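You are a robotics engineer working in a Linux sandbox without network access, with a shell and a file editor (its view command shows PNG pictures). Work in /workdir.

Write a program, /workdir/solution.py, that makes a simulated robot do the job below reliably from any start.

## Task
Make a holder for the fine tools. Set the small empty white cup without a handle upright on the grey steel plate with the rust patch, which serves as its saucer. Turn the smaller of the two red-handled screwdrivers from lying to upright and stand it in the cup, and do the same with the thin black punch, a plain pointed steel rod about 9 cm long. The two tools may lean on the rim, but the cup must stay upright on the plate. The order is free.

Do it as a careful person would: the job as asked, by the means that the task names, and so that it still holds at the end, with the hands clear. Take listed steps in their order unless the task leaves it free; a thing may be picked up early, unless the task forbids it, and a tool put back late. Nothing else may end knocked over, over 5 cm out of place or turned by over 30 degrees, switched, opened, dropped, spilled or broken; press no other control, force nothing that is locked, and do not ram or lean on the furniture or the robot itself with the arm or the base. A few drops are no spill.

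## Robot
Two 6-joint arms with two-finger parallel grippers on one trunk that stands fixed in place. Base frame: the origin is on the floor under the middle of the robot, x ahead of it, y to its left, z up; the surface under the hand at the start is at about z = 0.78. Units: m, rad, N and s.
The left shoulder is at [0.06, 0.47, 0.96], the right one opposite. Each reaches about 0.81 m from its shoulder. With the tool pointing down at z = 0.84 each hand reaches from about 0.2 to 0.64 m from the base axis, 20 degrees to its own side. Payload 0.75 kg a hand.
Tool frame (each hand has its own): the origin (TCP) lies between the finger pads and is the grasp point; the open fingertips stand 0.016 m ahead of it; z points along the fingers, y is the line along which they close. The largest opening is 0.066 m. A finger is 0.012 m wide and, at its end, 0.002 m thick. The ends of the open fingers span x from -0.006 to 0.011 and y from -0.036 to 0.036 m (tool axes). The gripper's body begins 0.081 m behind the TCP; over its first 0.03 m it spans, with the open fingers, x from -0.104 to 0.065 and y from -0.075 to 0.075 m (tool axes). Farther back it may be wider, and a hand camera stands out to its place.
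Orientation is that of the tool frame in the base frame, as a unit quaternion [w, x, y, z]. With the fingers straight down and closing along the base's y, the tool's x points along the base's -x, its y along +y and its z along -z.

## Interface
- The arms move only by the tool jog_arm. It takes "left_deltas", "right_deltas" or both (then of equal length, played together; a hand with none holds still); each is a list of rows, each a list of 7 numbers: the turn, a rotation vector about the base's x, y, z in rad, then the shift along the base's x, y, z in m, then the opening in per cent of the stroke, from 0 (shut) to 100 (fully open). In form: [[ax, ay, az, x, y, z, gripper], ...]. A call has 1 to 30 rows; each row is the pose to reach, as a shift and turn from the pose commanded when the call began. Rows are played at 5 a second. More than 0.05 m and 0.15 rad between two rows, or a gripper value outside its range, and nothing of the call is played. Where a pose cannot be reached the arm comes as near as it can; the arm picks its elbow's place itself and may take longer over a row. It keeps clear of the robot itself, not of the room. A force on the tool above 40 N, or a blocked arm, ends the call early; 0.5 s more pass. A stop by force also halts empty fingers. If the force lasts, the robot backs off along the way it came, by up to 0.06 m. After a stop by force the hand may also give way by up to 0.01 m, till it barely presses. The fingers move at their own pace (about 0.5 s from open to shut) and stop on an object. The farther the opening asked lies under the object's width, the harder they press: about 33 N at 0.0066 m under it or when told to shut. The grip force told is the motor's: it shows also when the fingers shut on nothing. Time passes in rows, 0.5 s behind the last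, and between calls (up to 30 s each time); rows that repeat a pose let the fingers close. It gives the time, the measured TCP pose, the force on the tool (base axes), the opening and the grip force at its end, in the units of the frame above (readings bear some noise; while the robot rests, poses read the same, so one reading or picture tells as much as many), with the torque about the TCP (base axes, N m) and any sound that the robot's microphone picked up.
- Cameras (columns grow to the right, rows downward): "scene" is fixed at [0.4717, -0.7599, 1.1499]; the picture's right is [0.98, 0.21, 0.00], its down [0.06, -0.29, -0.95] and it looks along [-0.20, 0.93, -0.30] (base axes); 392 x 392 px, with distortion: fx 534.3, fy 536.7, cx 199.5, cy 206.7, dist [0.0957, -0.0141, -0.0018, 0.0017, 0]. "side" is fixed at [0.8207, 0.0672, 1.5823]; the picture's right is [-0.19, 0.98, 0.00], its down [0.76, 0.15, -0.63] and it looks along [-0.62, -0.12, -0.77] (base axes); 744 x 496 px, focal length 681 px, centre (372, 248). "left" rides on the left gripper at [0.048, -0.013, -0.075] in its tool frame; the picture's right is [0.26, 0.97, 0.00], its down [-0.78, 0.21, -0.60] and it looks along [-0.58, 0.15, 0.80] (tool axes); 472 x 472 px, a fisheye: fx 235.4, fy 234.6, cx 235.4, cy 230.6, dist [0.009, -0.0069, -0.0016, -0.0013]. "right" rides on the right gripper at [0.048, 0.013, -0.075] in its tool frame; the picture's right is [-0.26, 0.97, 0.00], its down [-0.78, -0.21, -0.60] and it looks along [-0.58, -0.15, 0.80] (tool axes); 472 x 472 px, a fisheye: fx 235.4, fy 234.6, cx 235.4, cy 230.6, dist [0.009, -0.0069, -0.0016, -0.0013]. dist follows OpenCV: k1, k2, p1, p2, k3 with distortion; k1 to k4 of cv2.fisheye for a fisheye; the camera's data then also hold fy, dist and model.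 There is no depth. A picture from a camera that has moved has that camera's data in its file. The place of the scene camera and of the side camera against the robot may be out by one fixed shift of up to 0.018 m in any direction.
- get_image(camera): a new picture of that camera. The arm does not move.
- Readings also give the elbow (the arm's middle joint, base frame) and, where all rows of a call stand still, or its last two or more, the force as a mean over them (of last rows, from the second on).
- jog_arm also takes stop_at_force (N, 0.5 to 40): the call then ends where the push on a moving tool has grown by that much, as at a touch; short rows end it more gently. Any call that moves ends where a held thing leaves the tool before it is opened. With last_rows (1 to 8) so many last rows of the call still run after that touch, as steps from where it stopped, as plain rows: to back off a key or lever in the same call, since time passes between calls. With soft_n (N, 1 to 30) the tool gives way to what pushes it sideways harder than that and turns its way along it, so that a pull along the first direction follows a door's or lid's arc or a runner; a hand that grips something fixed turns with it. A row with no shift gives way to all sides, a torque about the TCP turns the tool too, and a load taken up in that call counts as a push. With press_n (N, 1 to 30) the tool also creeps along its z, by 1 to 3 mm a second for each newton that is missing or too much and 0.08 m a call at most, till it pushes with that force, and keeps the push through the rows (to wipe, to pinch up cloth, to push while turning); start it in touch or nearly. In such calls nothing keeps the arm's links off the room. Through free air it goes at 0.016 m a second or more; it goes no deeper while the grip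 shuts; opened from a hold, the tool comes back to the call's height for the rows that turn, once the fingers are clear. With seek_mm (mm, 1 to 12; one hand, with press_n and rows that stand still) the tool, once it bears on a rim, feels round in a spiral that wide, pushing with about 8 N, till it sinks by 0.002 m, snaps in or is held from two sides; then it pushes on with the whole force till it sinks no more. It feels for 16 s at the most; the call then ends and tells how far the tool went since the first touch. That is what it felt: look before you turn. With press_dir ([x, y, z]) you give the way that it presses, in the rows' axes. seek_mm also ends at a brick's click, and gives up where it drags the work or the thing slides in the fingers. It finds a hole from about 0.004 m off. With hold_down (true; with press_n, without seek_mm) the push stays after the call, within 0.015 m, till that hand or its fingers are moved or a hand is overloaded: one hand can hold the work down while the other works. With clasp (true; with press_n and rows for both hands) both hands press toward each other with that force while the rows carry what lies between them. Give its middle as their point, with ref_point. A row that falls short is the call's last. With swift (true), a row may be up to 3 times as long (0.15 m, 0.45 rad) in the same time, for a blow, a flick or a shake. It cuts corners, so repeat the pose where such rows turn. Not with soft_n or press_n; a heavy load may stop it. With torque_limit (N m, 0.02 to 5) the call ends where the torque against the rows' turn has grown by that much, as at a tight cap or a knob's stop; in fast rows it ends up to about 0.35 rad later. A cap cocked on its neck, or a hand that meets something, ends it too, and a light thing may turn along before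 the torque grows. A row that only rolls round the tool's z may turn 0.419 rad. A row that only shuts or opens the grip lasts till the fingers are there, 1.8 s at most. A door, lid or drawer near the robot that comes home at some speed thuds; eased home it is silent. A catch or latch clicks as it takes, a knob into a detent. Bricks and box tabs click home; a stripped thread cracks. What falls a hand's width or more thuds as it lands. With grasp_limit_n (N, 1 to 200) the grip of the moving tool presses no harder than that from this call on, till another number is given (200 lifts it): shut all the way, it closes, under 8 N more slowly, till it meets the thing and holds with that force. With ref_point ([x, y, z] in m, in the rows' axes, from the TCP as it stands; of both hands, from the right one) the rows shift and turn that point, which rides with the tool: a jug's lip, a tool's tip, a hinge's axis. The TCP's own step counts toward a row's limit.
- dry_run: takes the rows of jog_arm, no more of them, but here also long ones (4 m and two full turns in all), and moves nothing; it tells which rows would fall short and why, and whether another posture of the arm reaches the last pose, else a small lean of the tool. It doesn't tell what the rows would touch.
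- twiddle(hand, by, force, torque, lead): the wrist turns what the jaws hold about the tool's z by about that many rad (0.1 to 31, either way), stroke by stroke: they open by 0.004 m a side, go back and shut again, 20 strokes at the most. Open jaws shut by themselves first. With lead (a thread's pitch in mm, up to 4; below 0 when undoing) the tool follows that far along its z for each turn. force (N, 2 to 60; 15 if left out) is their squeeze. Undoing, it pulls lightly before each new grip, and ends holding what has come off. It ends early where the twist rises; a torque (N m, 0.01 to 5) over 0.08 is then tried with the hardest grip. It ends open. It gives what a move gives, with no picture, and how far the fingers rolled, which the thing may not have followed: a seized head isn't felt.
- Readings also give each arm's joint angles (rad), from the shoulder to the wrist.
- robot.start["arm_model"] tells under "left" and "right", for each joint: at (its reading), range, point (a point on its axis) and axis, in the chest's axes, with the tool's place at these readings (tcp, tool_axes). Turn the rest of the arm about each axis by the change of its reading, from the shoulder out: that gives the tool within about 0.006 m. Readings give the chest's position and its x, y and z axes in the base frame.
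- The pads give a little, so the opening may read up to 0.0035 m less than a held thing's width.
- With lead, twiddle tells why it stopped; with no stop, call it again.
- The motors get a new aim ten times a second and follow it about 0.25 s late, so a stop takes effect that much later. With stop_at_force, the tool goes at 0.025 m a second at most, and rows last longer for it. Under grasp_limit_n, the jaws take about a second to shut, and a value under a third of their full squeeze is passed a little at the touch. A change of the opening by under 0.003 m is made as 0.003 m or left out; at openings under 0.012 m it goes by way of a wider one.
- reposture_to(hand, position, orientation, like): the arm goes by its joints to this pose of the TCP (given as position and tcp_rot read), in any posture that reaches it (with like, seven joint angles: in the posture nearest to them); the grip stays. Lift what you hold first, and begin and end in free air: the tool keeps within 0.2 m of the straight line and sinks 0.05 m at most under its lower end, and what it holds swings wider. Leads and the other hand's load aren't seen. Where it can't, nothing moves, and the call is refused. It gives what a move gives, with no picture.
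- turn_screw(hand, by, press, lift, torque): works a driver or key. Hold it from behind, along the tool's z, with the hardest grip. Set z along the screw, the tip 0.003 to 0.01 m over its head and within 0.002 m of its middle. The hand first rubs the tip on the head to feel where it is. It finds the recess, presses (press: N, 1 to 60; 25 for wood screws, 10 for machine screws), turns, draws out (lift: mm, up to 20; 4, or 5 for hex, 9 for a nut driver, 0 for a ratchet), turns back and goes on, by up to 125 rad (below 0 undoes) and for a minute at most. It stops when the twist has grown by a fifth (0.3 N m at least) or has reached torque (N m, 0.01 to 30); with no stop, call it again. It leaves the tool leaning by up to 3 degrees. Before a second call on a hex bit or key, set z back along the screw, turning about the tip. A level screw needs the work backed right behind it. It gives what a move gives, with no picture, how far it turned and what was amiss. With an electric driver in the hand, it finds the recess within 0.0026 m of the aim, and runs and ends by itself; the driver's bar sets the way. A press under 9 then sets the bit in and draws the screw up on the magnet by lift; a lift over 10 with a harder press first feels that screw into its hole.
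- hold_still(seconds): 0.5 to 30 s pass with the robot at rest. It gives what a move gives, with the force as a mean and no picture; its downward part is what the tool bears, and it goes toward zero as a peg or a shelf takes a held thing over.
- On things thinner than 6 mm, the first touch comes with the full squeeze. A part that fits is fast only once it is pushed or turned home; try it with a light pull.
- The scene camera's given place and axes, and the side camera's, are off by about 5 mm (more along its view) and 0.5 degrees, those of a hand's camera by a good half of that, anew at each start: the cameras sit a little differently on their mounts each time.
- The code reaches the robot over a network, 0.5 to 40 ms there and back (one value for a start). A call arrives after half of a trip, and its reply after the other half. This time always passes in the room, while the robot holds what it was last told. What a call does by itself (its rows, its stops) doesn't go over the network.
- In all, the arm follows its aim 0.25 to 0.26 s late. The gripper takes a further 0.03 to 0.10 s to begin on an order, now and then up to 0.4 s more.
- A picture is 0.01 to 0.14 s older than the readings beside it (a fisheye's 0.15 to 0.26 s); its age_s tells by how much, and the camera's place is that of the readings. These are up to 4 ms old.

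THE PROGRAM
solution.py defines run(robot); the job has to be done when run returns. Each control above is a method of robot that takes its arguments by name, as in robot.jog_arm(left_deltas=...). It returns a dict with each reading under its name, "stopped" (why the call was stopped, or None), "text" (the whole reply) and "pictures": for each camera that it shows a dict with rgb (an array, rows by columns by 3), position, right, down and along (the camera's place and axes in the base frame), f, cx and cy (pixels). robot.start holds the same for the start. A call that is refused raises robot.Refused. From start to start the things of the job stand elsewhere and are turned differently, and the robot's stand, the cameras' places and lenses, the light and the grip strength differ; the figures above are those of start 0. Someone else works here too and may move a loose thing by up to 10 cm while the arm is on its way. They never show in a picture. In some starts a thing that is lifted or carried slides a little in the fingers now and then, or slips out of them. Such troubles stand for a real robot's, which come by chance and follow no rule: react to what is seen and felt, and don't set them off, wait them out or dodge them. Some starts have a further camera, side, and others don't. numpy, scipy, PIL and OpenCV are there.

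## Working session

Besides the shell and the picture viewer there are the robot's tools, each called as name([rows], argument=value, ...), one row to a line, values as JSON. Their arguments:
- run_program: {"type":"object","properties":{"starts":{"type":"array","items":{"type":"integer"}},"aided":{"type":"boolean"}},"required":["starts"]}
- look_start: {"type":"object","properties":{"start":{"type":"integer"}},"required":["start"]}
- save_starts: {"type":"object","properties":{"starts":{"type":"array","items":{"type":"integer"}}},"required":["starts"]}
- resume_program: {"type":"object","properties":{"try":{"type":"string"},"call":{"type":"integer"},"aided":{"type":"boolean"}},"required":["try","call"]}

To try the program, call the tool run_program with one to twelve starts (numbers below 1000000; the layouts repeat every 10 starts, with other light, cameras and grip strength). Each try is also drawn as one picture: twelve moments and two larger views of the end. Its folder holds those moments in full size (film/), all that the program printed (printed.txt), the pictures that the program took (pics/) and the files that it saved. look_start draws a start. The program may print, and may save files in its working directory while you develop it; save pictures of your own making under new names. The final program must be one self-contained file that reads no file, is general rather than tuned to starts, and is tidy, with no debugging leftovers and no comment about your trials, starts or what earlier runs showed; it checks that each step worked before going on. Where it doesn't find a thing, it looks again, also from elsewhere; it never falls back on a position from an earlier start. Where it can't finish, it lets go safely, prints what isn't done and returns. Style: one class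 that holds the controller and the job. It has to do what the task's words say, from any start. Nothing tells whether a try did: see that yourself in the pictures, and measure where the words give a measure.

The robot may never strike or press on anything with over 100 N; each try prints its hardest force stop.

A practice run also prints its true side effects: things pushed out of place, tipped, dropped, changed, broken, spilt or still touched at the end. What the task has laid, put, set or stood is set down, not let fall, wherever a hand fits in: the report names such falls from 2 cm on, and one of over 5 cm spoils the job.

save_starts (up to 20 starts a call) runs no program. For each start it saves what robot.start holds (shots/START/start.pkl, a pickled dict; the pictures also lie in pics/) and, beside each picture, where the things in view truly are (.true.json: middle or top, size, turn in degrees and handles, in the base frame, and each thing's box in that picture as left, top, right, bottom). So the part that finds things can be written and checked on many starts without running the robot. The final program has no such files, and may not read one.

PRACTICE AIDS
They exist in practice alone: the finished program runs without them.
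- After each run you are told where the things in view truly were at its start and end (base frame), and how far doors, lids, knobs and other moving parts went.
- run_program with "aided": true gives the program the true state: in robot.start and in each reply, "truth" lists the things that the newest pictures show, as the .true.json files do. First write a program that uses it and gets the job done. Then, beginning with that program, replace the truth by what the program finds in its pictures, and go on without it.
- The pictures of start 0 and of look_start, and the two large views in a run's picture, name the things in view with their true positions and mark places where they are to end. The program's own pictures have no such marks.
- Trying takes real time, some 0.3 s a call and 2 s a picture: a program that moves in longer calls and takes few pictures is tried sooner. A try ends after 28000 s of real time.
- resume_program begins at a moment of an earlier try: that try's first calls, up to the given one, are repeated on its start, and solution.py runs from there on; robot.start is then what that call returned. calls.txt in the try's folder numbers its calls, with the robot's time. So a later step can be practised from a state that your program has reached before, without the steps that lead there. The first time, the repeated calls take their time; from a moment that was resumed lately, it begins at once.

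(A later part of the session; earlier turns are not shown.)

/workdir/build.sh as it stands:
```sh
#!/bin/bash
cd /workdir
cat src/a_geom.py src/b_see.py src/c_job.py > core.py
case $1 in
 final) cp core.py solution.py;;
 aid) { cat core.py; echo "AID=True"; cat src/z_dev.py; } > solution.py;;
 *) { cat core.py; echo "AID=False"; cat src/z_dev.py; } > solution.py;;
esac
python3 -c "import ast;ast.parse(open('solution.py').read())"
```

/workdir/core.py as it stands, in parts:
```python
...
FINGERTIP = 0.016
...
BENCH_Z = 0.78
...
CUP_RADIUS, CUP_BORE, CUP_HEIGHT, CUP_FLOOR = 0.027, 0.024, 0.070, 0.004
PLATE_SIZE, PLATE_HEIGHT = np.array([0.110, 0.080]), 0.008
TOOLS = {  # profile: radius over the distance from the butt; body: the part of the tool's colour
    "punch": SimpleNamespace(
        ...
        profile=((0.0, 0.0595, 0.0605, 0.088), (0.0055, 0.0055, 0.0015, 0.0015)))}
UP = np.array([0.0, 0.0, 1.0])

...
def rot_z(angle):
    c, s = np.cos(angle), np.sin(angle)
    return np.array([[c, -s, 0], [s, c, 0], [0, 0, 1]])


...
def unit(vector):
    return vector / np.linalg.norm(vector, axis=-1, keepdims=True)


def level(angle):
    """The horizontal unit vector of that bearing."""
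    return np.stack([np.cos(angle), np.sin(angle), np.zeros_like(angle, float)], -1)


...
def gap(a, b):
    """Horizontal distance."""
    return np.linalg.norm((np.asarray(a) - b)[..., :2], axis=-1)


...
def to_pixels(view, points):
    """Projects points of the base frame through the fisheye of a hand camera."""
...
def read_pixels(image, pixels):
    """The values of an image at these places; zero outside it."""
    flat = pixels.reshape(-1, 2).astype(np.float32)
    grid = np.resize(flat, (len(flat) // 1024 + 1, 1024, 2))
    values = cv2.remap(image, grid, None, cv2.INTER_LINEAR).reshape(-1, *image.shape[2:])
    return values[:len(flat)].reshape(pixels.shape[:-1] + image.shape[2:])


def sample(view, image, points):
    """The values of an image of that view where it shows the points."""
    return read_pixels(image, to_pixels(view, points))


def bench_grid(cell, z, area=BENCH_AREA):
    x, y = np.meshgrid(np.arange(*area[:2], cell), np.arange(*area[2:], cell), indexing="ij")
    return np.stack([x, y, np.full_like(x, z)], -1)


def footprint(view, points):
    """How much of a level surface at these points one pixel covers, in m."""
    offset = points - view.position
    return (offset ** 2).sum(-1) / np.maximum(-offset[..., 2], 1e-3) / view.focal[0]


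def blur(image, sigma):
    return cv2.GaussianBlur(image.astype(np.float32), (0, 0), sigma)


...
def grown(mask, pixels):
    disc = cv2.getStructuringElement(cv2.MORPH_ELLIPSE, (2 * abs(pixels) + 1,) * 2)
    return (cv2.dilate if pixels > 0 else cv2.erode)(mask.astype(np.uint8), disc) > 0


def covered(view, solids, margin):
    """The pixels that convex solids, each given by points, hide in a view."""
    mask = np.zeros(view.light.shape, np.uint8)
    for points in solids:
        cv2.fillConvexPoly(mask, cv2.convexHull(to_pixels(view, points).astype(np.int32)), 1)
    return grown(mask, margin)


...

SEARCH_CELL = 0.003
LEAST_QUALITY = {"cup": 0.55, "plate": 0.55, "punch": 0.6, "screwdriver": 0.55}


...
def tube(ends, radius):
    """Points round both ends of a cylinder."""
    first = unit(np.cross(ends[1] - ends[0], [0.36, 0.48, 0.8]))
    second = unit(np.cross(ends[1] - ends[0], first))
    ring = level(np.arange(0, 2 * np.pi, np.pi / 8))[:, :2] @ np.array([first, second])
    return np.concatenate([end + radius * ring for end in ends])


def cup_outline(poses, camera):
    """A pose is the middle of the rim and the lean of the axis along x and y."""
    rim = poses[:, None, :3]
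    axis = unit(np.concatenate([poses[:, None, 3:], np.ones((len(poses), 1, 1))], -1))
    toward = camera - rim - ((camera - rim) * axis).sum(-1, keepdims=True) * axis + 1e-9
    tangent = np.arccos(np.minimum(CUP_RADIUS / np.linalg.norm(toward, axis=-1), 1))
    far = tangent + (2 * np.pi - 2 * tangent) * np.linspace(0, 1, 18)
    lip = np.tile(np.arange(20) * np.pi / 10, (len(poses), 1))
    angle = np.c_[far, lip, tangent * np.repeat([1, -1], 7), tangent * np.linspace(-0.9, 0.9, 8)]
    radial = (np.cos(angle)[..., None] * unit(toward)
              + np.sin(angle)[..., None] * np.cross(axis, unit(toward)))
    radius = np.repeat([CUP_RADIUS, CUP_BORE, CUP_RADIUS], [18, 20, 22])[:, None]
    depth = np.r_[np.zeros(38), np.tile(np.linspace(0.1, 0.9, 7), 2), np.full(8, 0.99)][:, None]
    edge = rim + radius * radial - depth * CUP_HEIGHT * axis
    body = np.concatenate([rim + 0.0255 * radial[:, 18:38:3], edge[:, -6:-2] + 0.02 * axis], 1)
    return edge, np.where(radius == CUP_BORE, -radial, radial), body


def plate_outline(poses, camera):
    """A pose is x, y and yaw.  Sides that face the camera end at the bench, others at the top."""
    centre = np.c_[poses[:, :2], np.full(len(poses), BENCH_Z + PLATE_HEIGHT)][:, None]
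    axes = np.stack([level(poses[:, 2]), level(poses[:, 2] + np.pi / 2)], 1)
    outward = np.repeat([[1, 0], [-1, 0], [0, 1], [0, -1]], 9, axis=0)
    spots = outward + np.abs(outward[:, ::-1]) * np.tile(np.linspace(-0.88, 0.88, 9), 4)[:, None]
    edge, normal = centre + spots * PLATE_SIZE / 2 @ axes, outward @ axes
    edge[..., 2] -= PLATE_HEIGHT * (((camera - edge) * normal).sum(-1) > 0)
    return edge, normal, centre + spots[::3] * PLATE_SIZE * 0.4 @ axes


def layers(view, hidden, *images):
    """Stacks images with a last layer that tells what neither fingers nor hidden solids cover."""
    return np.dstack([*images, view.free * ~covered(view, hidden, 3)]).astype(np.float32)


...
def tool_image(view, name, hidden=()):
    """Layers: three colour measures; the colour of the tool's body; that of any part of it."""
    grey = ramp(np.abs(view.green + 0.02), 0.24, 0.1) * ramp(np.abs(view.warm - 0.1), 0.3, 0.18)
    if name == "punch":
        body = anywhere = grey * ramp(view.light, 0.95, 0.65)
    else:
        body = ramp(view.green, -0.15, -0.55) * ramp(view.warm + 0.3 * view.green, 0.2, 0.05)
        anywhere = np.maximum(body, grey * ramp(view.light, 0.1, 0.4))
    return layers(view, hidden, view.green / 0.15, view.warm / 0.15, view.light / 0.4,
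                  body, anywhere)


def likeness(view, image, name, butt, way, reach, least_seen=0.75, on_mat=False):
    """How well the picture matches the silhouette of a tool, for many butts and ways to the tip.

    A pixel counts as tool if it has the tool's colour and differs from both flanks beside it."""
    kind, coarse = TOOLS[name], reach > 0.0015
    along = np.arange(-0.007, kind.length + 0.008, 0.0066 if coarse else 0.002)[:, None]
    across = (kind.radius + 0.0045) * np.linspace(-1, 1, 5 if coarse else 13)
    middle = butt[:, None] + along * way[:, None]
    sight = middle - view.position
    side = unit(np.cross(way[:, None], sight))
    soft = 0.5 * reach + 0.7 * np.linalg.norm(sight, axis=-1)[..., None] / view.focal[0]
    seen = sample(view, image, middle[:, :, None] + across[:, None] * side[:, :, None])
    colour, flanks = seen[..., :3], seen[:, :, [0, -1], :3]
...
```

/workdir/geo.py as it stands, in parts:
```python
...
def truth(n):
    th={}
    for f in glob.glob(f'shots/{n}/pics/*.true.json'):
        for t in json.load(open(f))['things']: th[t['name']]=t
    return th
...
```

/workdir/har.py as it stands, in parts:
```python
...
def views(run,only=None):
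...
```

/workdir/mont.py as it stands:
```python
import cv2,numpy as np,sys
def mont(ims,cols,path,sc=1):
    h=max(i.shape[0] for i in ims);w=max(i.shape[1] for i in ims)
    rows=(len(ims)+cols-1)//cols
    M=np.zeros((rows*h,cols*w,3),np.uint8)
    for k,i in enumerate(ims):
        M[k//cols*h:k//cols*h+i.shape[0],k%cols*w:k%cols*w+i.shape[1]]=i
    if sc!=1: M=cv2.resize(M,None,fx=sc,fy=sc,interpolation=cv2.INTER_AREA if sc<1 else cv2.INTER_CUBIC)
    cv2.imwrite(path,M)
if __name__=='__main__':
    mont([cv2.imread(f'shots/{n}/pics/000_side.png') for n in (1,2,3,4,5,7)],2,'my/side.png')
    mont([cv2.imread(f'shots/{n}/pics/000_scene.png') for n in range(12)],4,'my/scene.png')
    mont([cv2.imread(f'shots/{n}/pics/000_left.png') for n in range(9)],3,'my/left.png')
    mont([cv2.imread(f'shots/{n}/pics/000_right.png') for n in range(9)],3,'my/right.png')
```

View /workdir/my/v.png

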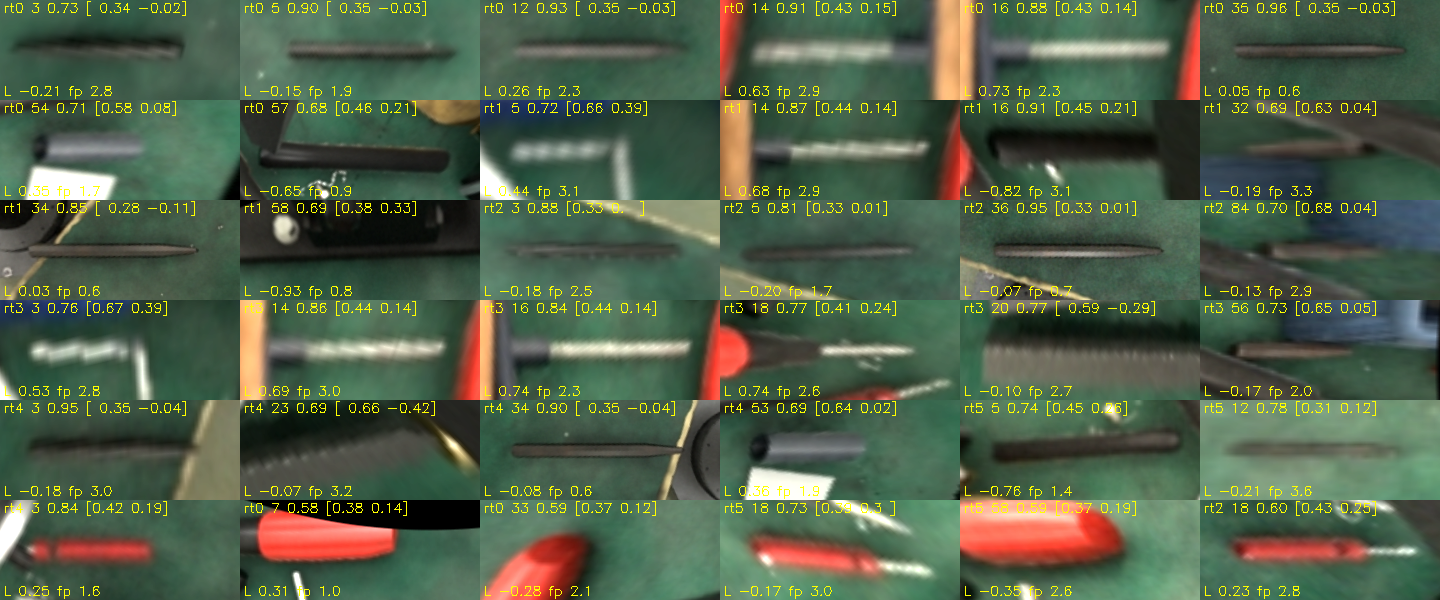

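```bash
cd /workdir && cat > src/b_see.py <<'E'


# -------------------------------------------------------------------------------- perception
# A thing is found by laying its model over a picture in many poses at once and scoring how well
# the picture bears each out.  Its marks are the cup's base and rim, the plate's middle, or a
# tool's butt and tip.

SEARCH_CELL = 0.003
CUP_LEVELS = np.array([BENCH_Z, BENCH_Z + PLATE_HEIGHT])


def thing_at(marks, quality=0.0, **more):
    return SimpleNamespace(marks=np.array(marks), quality=quality, **more)


def tube(ends, radius):
    """Points round both ends of a cylinder."""
    first = unit(np.cross(ends[1] - ends[0], [0.36, 0.48, 0.8]))
    second = unit(np.cross(ends[1] - ends[0], first))
    ring = level(np.arange(0, 2 * np.pi, np.pi / 8))[:, :2] @ np.array([first, second])
    return np.concatenate([end + radius * ring for end in ends])


def solid(name, marks):
    return tube(marks, CUP_RADIUS if name == "cup" else TOOLS[name].radius)


def over_plate(plate, points, margin=0.0):
    return (np.abs((points - plate.marks[0]) @ plate.axes)[..., :2] < PLATE_SIZE / 2 - margin).all(-1)


def layers(view, hidden, *images):
    """Stacks images with a last layer that tells what neither fingers nor hidden solids cover."""
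    return np.dstack([*images, view.free * ~covered(view, hidden, 3)]).astype(np.float32)


def ramp(value, low, high):
    return np.clip((value - low) / (high - low), 0, 1)


def all_pairs(first, second):
    """Each row of first joined with each row, or number, of second."""
    return np.c_[np.repeat(first, len(second), 0), np.concatenate([second] * len(first))]


def climb(score, pose, steps):
    """Improves a pose by trying all sums of the steps, which shrink when none helps."""
    moves = np.array(list(product((0, -1, 1), repeat=len(steps)))) @ steps
    for size, reach in ((1, 0.002), (0.5, 0.0014), (0.25, 0.0008), (0.1, 0.0008)):
        for _ in range(12):
            scores = score(pose + size * moves, reach)
            pose = pose + size * moves[scores.argmax()]
            if scores.argmax() == 0:
                break
    return scores.max(), pose


def best_fit(score, seeds, steps, tries=3):
    """Climbs from the best few seeds that lie apart; returns score and pose of the winner."""
    scores = np.concatenate([score(seeds[i:i + 2000], 0.002) for i in range(0, len(seeds), 2000)])
    fits = []
    while len(fits) < tries and scores.max() > -np.inf:
        seed = seeds[scores.argmax()]
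        fits.append(climb(score, seed, steps))
        scores[gap(seeds, seed) < 0.015] = -np.inf
    return max(fits, key=lambda fit: fit[0])


def search_places(view, z, around, radius):
    """A grid of places at height z, and which of them are well in view and within radius."""
    grid = bench_grid(SEARCH_CELL, z)
    wanted = (footprint(view, grid) < 0.003) & (sample(view, view.free, grid) > 0.5)
    return grid, wanted if around is None else (wanted | (radius < 0.03)) & (gap(grid, around) < radius)


def colour_share(view, image, body):
    _, colour, free = np.moveaxis(sample(view, image, body), -1, 0)
    return ((colour * free).sum(-1) + 0.3) / (free.sum(-1) + 0.4)


def agreement(view, image, outline, reach, least_seen):
    """The share of each outline at which the image steps up, looking reach to both sides of it.

    An outline is its points, their outward directions, and points that show the thing's colour."""
    edge, normal, body = outline
    pixels = to_pixels(view, edge)
    across = to_pixels(view, edge + reach * normal) - pixels + 1e-6
    pixels += EDGE_BLOOM * unit(across)
    across *= np.maximum(1, 1.2 / np.linalg.norm(across, axis=-1, keepdims=True))
    inner, outer = read_pixels(image, pixels - across), read_pixels(image, pixels + across)
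    seen = inner[..., 2] * outer[..., 2]
    found = (seen * np.maximum(np.tanh(inner[..., 0] - outer[..., 0]), -0.3)).sum(-1)
    share = found / np.maximum(seen.sum(-1), least_seen * seen.shape[-1])
    return share * np.minimum(colour_share(view, image, body) / 0.75, 1)


def cup_outline(poses, camera):
    """A pose is the middle of the rim and the lean of the axis along x and y."""
    rim = poses[:, None, :3]
    axis = unit(np.concatenate([poses[:, None, 3:], np.ones((len(poses), 1, 1))], -1))
    toward = camera - rim - ((camera - rim) * axis).sum(-1, keepdims=True) * axis + 1e-9
    tangent = np.arccos(np.minimum(CUP_RADIUS / np.linalg.norm(toward, axis=-1), 1))
    far = tangent + (2 * np.pi - 2 * tangent) * np.linspace(0, 1, 18)
    lip = np.tile(np.arange(20) * np.pi / 10, (len(poses), 1))
    angle = np.c_[far, lip, tangent * np.repeat([1, -1], 7), tangent * np.linspace(-0.9, 0.9, 8)]
    radial = (np.cos(angle)[..., None] * unit(toward)
              + np.sin(angle)[..., None] * np.cross(axis, unit(toward)))
    radius = np.repeat([CUP_RADIUS, CUP_BORE, CUP_RADIUS], [18, 20, 22])[:, None]
    depth = np.r_[np.zeros(38), np.tile(np.linspace(0.1, 0.9, 7), 2), np.full(8, 0.99)]
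    edge = rim + radius * radial - (depth * (tangent > 0))[..., None] * CUP_HEIGHT * axis
    body = np.concatenate([rim + 0.0255 * radial[:, 18:38:3],
                           rim + CUP_RADIUS * radial[:, -6:-2] - 0.04 * axis], 1)
    return edge, np.where(radius == CUP_BORE, -radial, radial), body


def cup_image(view, hidden):
    white = (np.abs(view.green) < 0.17) & (np.abs(view.warm - 0.12) < 0.2) & (view.light > -0.1)
    return layers(view, hidden, view.light / 0.25 - np.clip(view.green, 0, 1) / 0.4, white)


def fit_cup(view, image, rims, least_seen, standing=True):
    """Fits the cup, with its height and lean left free, from the best of these places of its rim."""
    def score(poses, reach):
        value = agreement(view, image, cup_outline(poses, view.position), reach, least_seen)
        hovering = np.abs(poses[:, 2:3] - CUP_HEIGHT - CUP_LEVELS).min(1)
        return value - 0.3 * np.hypot(*poses[:, 3:].T) - 4 * standing * np.minimum(hovering, 0.01)

    rim = best_fit(score, all_pairs(rims, np.zeros((1, 2))), 0.002 * np.eye(5)[:2])[1][:3]
    steps = np.diag([0.002, 0.002, 0, 0.04, 0.04])
    steps[2, :3] = 0.003 * unit(view.position - rim)
    leans = np.array(list(product(np.linspace(-0.3, 0.3, 9), repeat=2)))
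    quality, pose = best_fit(score, all_pairs(rim[None], leans), steps)
    return thing_at([pose[:3] - CUP_HEIGHT * unit(np.r_[pose[3:], 1]), pose[:3]], quality)


def find_cup(view, around, radius, hidden, least_seen=0.7):
    image = cup_image(view, hidden)
    rims = np.concatenate([grid[wanted] for grid, wanted in (
        search_places(view, floor + CUP_HEIGHT, around, radius) for floor in CUP_LEVELS)])
    if len(rims):
        rims = rims[colour_share(view, image, rims[:, None] + 0.0255 * level(np.arange(6))) > 0.6]
    return fit_cup(view, image, rims, least_seen) if len(rims) else None


def find_held_cup(view, rim):
    """The cup in the fingers, which may have slid from where its rim is thought."""
    shifts = np.array(list(product(*2 * [np.arange(-0.009, 0.01, 0.003)],
                                   np.arange(-0.021, 0.007, 0.003))))
    return fit_cup(view, cup_image(view, ()), rim + shifts, 0.6, standing=False)


def plate_outline(poses, camera):
    """A pose is x, y and yaw.  Sides that face the camera end at the bench, others at the top."""
    centre = np.c_[poses[:, :2], np.full(len(poses), BENCH_Z + PLATE_HEIGHT)][:, None]
    axes = np.stack([level(poses[:, 2]), level(poses[:, 2] + np.pi / 2)], 1)
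    outward = np.repeat([[1, 0], [-1, 0], [0, 1], [0, -1]], 9, axis=0)
    spots = outward + np.abs(outward[:, ::-1]) * np.tile(np.linspace(-0.88, 0.88, 9), 4)[:, None]
    edge, normal = centre + spots * PLATE_SIZE / 2 @ axes, outward @ axes
    edge[..., 2] -= PLATE_HEIGHT * (((camera - edge) * normal).sum(-1) > 0)
    return edge, normal, centre + spots[::2] * PLATE_SIZE * 0.42 @ axes


def find_plate(view, around, radius, hidden):
    """The plate: a grey rectangle round a patch of rust, or close to where it is known to be."""
    grey = (np.abs(view.green + 0.04) < 0.17) & (np.abs(view.warm - 0.14) < 0.14) & (view.light > 0)
    rust = (np.abs(view.green + 0.5) < 0.3) & (np.abs(view.warm - 0.3) < 0.15)
    image = layers(view, hidden, -np.clip(view.green, 0, 1) / 0.15, grey)
    grid, wanted = search_places(view, BENCH_Z + PLATE_HEIGHT, around, radius)
    tracking = around is not None and radius < 0.03
    if not tracking:
        wanted = grown(wanted & (sample(view, rust.astype(np.float32), grid) > 0.9), 10)
    if not wanted[::2, ::2].any():
        return None
    seeds = all_pairs(grid[::2, ::2][wanted[::2, ::2]][:, :2], np.radians(np.arange(0, 180, 7.5)))
    seeds = seeds[colour_share(view, image, plate_outline(seeds, view.position)[2]) > 0.6]
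    if not len(seeds):
        return None

    def score(poses, reach):
        return agreement(view, image, plate_outline(poses, view.position), 1.7 * reach,
                         0.5 if tracking else 0.65)

    quality, (x, y, yaw) = best_fit(score, seeds, np.diag([0.003, 0.003, 0.05]))
    return thing_at([(x, y, BENCH_Z + PLATE_HEIGHT)], quality, axes=rot_z(yaw))


def tool_image(view, name, hidden):
    """Layers: three colour measures; the colour of the tool's body; that of any part of it."""
    grey = ramp(np.abs(view.green + 0.02), 0.24, 0.1) * ramp(np.abs(view.warm - 0.1), 0.3, 0.18)
    if name == "punch":
        body = anywhere = grey * ramp(view.light, 0.95, 0.65)
    else:
        body = ramp(view.green, -0.15, -0.55) * ramp(view.warm + 0.3 * view.green, 0.2, 0.05)
        anywhere = np.maximum(body, grey * ramp(view.light, 0.1, 0.4))
    return layers(view, hidden, view.green / 0.15, view.warm / 0.15, view.light / 0.4,
                  body, anywhere)


def likeness(view, image, name, butt, way, reach, least_seen, on_mat=0.0):
    """How well the picture matches the silhouette of a tool, for many butts and ways to the tip.

    A pixel counts as tool if it has the tool's colour and differs from both flanks beside it.
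    on_mat is the share of the tool that must have the mat beside it."""
    kind, coarse = TOOLS[name], reach > 0.0015
    along = np.arange(-0.007, kind.length + 0.008, 0.0066 if coarse else 0.002)[:, None]
    across = (kind.radius + 0.0045) * np.linspace(-1, 1, 5 if coarse else 13)
    middle = butt[:, None] + along * way[:, None]
    sight = middle - view.position
    side = unit(np.cross(way[:, None], sight))
    soft = 0.5 * reach + 0.7 * np.linalg.norm(sight, axis=-1)[..., None] / view.focal[0]
    seen = sample(view, image, middle[:, :, None] + across[:, None] * side[:, :, None])
    colour, flanks, spine = seen[..., :3], seen[:, :, [0, -1], :3], seen[:, :, len(across) // 2]
    contrast = np.linalg.norm(colour[:, :, :, None] - flanks[:, :, None], axis=-1).min(-1)
    found = seen[..., 4] * ramp(contrast, 0.4, 1.3)

    def band(offset, low, high):
        return (np.tanh((offset - low) / soft) - np.tanh((offset - high) / soft)) / 2

    radius = np.interp(along, *kind.profile)
    shape = band(across, -radius, radius) * band(along, 0, kind.length)
    stress = np.where((along < 0.006) | (along > kind.length - 0.02), 2.0, 1.0)
    free = seen[..., 5].min(2, keepdims=True)
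    shown, whole = (free * stress * shape ** 2).sum((1, 2)), (stress * shape ** 2).sum((1, 2))
    misfit = (free * stress * (found - shape) ** 2).sum((1, 2))
    body = free * (np.abs(along - kind.body / 2) < 0.4 * kind.body) + 1e-6
    body = (body * spine).sum(1) / body.sum(1)
    score = (shown - misfit) / np.maximum(shown, least_seen * whole) - ramp(body[:, 3], 0.7, 0.2)
    if np.any(on_mat):
        mat_beside = (flanks[..., 0] > 0.6).sum((1, 2)) / (2 * free.sum((1, 2)) + 1e-6)
        score -= 0.6 * ramp(0.75 * on_mat - mat_beside, 0, 0.5)
        score -= 0.4 * ramp(np.abs(0.4 * body[:, 2] - kind.light), kind.light_range,
                            kind.light_range + 0.3)
    return score


def resting(kind, poses, plate):
    """Butts and ways of a tool that lies at x, y and yaw: on the bench, the plate, or both."""
    way = level(poses[:, 2])
    butt = np.c_[poses[:, :2], np.full(len(poses), BENCH_Z + kind.radius)] - kind.body / 2 * way
    if plate is None:
        return butt, way, 1.0
    along = np.linspace(0, kind.length, 23)
    over = over_plate(plate, butt[:, None] + along[:, None] * way[:, None])
    rest = along[np.where(over, np.abs(along - kind.balance), np.inf).argmin(1)]
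    flat = over[:, np.abs(along - kind.balance).argmin()]
    low_end = np.where(rest > kind.balance, 0, kind.length)
    slope = np.where(over.any(1) & ~flat, PLATE_HEIGHT / (rest - low_end + 1e-9), 0)
    butt[:, 2] += np.where(flat, PLATE_HEIGHT, -slope * low_end)
    return butt, unit(way + slope[:, None] * UP), 1 - over.mean(1)


def find_lying_tool(view, name, around, radius, hidden, plate):
    kind, image = TOOLS[name], tool_image(view, name, hidden)
    grid, wanted = search_places(view, BENCH_Z + kind.radius, around, radius)
    colour = sample(view, image, grid)[..., 3]
    slender = (colour > 0.5) & (cv2.blur(colour, (7, 7)) < 0.7)
    if plate is not None and name == "punch":
        slender |= over_plate(plate, grid, -0.006) & (sample(view, view.light, grid) < 0.25)
    if not (wanted & slender).any():
        return None

    def score(poses, reach):
        butt, way, on_mat = resting(kind, poses, plate)
        return likeness(view, image, name, butt, way, reach, 0.7, on_mat + 1e-6)

    seeds = all_pairs(grid[wanted & slender][:, :2], np.radians(np.arange(0, 360, 5)))
    butt, way, _ = resting(kind, seeds, None)
    body = sample(view, image, butt[:, None] + np.linspace(0.1, 0.9, 5)[:, None] * kind.body
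                  * way[:, None])
    seeds = seeds[(body[..., 3] * body[..., 5]).sum(1) > 0.55 * body[..., 5].sum(1) + 0.3]
    if not len(seeds):
        return None
    steps = np.diag([0.002, 0.002, 0.04])
    pose = best_fit(score, seeds, steps)[1]
    steps[:2, :2] = 0.004 * level(pose[2])[:2], 0.001 * level(pose[2] + np.pi / 2)[:2]
    quality, pose = max([climb(score, pose + [0, 0, half_turn], steps) for half_turn in (0, np.pi)],
                        key=lambda fit: fit[0])
    (butt,), (way,), _ = resting(kind, pose[None], plate)
    return thing_at([butt, butt + kind.length * way], quality)


def find_held_tool(view, name, marks, tcp, axes):
    """A tool in the fingers, which may have slid along itself and turned about the pinch.

    Its marks, as given and as returned, are in the tool frame."""
    image, way = tool_image(view, name, ()), unit(marks[1] - marks[0])
    overhang = ((0, 0, FINGERTIP - 0.004) - marks[0]) @ way

    def butt_and_way(poses):
        turned = Rotation.from_rotvec(poses[:, 1:] * [0, 1, 0]).apply(way)
        return marks[0] + overhang * way + (poses[:, :1] - overhang) * turned, turned

    def score(poses, reach):
        butt, turned = butt_and_way(poses)
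        value = likeness(view, image, name, tcp + butt @ axes.T, turned @ axes.T, reach, 0.5)
        return value - 3 * np.abs(poses[:, 0]) - 0.15 * np.abs(poses[:, 1])

    seeds = all_pairs(np.arange(-0.008, 0.0141, 0.002), np.radians(np.arange(-90, 91, 3)))
    quality, pose = best_fit(score, seeds, np.diag([0.002, 0.04]))
    (butt,), (turned,) = butt_and_way(pose[None])
    return thing_at([butt, butt + TOOLS[name].length * turned], quality)


def find_standing_tool(view, name, cup):
    """A tool that stands tip down on the floor of the cup, seen through the cup's mouth."""
    kind, (base, rim) = TOOLS[name], cup.marks
    image = tool_image(view, name, ())
    wall = solid("cup", cup.marks)
    image[..., -1] *= ~covered(view, [wall], 0) | covered(view, [wall[len(wall) // 2:]], 0)

    def butt_and_way(poses):
        foot = base + np.c_[poses[:, :2], np.full(len(poses), CUP_FLOOR)]
        way = unit(foot - rim - np.c_[poses[:, 2:], np.zeros(len(poses))])
        return foot - kind.length * way, way

    def score(poses, reach):
        outside = (np.maximum(np.hypot(*poses[:, :2].T) - CUP_BORE, 0)
                   + np.maximum(np.hypot(*poses[:, 2:].T) + kind.radius - CUP_BORE, 0))
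        return likeness(view, image, name, *butt_and_way(poses), reach, 0.6) - 50 * outside

    feet = np.array(list(product(np.arange(-0.02, 0.021, 0.004), repeat=2)))
    leans = (CUP_BORE - kind.radius) * level(np.radians(np.arange(0, 360, 10)))[:, :2]
    quality, pose = best_fit(score, all_pairs(feet, leans), 0.002 * np.eye(4), 2)
    (butt,), (way,) = butt_and_way(pose[None])
    return thing_at([butt, butt + kind.length * way], quality)
E
python3 - <<'E'
s=open('/workdir/src/a_geom.py').read()
old=s[s.index("TOOLS = {"):s.index("UP = np.array")]
new='''# Lengths run from the butt: body is the part of the tool's own colour, profile gives radii.
# light is the log of the body's brightness over the mat's; leans are those of a grasping hand.
TOOLS = {
    "punch": SimpleNamespace(
        length=0.086, radius=0.0035, body=0.086, balance=0.038, grip_in=0.008, leans=(10, 0, 18),
        profile=((0.0, 0.062, 0.084), (0.0035, 0.0035, 0.0014)), light=0.0, light_range=0.4),
    "screwdriver": SimpleNamespace(
        length=0.088, radius=0.006, body=0.060, balance=0.038, grip_in=0.009, leans=(20, 10, 0),
        profile=((0.0, 0.0595, 0.0605), (0.0055, 0.0055, 0.0015)), light=0.1, light_range=0.8)}
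'''
s=s.replace(old,new)
open('/workdir/src/a_geom.py','w').write(s)
s=open('/workdir/src/b_see.py').read()
s=s.replace("SEARCH_CELL = 0.003\n","SEARCH_CELL = 0.003\nEDGE_BLOOM = 0.5  # pixels by which blur widens a bright thing\n")
open('/workdir/src/b_see.py','w').write(s)
E
./build.sh aid; cat > t12.py <<'E'
from har import *
import core,sys
runs=['004_start0']+[f'005_start{i}' for i in range(1,6)]
V=[v for run in runs for v in views(run) if v.opening>0.04 and v.call>18 and 'cup' in v.truth and np.linalg.norm(v.position-v.truth['cup']['centre'])<0.22]
for b in (0,0.5,1.0):
    core.EDGE_BLOOM=b; out=[]
    for v in V:
        c=np.array(v.truth['cup']['centre'])
        if 'cup' not in v.shown: continue
        r=find_cup(v,c,0.02,()) if v.opening>0.06 else find_held_cup(v,c+0.035*UP)
        if r is None or r.quality<0.4: continue
        a=unit(r.marks[1]-r.marks[0])
        out.append(f"{'H' if v.opening<0.06 else ''}{r.quality:.2f}/z{(r.marks[1,2]-c[2]-0.035)*1000:.1f}/t{np.degrees(np.arccos(a[2])):.0f}")
    print(b,' '.join(out))
E
python3 t12.py
```

```text
0 0.95/z2.3/t0 0.90/z1.5/t0 H0.89/z0.9/t1 H0.89/z0.8/t1 0.93/z1.2/t0 0.91/z-0.1/t3 0.96/z2.9/t0 0.94/z1.4/t1 H0.86/z1.8/t2 H0.94/z0.6/t2 0.93/z2.0/t1 0.92/z3.0/t3 0.97/z1.9/t0 0.96/z0.2/t2 H0.98/z0.3/t1 H0.95/z0.4/t1 0.94/z1.5/t1 0.95/z0.0/t0 0.84/z0.0/t0 0.97/z1.3/t0 0.97/z1.2/t0 H0.96/z1.4/t0 H0.92/z0.9/t0 0.91/z3.1/t1 0.88/z2.4/t5 0.91/z-0.7/t0 0.96/z2.2/t0 0.96/z1.9/t0 H0.95/z1.7/t1 H0.96/z1.6/t0 0.94/z2.5/t0 0.93/z0.9/t2 0.95/z2.3/t0 0.91/z1.4/t0 H0.92/z1.8/t0 H0.92/z0.9/t1 0.92/z2.8/t0 0.89/z0.2/t0
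0.5 0.94/z2.8/t0 0.90/z1.1/t0 H0.89/z0.8/t1 H0.89/z0.8/t2 0.92/z1.6/t1 0.85/z0.0/t2 0.95/z3.6/t1 0.90/z1.6/t1 H0.84/z2.1/t2 H0.93/z0.5/t2 0.90/z1.9/t2 0.88/z2.8/t2 0.96/z2.3/t1 0.95/z0.4/t2 H0.97/z0.4/t1 H0.94/z0.4/t1 0.92/z1.9/t1 0.93/z0.0/t1 0.83/z0.6/t1 0.96/z1.9/t1 0.96/z1.2/t0 H0.95/z1.1/t0 H0.92/z1.0/t0 0.89/z3.3/t1 0.86/z2.5/t4 0.87/z-1.5/t0 0.95/z3.0/t0 0.96/z2.0/t0 H0.94/z1.7/t0 H0.95/z1.6/t1 0.91/z2.5/t1 0.90/z1.0/t2 0.93/z2.9/t0 0.89/z1.3/t0 H0.90/z1.4/t1 H0.91/z0.9/t1 0.91/z2.8/t1 0.88/z0.6/t0
1.0 0.91/z3.2/t1 0.88/z1.2/t0 H0.88/z1.0/t1 H0.90/z0.8/t1 0.89/z1.5/t1 0.79/z0.0/t1 0.92/z3.3/t1 0.89/z1.8/t1 H0.82/z1.8/t2 H0.91/z0.3/t2 0.84/z1.3/t2 0.79/z3.0/t4 0.94/z2.2/t1 0.92/z0.3/t2 H0.94/z0.3/t1 H0.92/z0.4/t1 0.88/z1.5/t2 0.88/z-0.3/t2 0.80/z0.9/t2 0.94/z1.9/t1 0.94/z1.1/t1 H0.94/z1.1/t0 H0.91/z1.0/t1 0.84/z3.1/t2 0.80/z1.7/t6 0.78/z-1.9/t0 0.92/z2.6/t1 0.94/z2.0/t1 H0.92/z1.5/t1 H0.92/z1.5/t1 0.85/z1.9/t1 0.80/z0.3/t1 0.89/z2.2/t1 0.85/z1.1/t1 H0.86/z1.1/t1 H0.89/z0.7/t1 0.87/z2.5/t1 0.86/z0.7/t1
```

```bash
cd /workdir && sed -i '/EDGE_BLOOM/d' src/b_see.py && ./build.sh aid && cat > t12.py <<'E'
from har import *
import core,sys
runs=['004_start0']+[f'005_start{i}' for i in range(1,6)]
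V=[v for run in runs for v in views(run) if v.opening>0.04 and v.call>18 and 'cup' in v.shown and np.linalg.norm(v.position-v.truth['cup']['centre'])<0.22]
for b,R in ((0.024,0.027),(0.0245,0.027),(0.025,0.027),(0.0245,0.0274),(0.0248,0.0274)):
    core.CUP_BORE=b; core.CUP_RADIUS=R; out=[]
    for v in V:
        c=np.array(v.truth['cup']['centre'])
        r=find_cup(v,c,0.02,()) if v.opening>0.06 else find_held_cup(v,c+0.035*UP)
        if r is None or r.quality<0.4: continue
        a=unit(r.marks[1]-r.marks[0])
        out.append([r.quality,(r.marks[1,2]-c[2]-0.035)*1000,np.degrees(np.arccos(a[2]))])
    print(b,R,np.mean(out,0),np.std(out,0),np.max(out,0))
E
python3 t12.py
```

```text
0.024 0.027 [0.9299 1.3828 0.8137] [0.0317 0.9333 1.085 ] [0.9789 3.0527 5.0475]
0.0245 0.027 [0.9332 0.6073 1.0592] [0.0322 0.816  1.5485] [0.9805 2.0759 7.1307]
0.025 0.027 [0.9274 0.0238 0.9954] [0.0364 1.1094 1.4083] [0.9773 1.4846 5.8412]
0.0245 0.0274 [0.9322 0.1404 0.7779] [0.0349 1.1106 1.2364] [0.9802 1.4645 6.6386]
0.0248 0.0274 [ 0.9328 -0.2785  0.6695] [0.0348 1.2651 1.4574] [0.9795 1.0494 8.7457]
```

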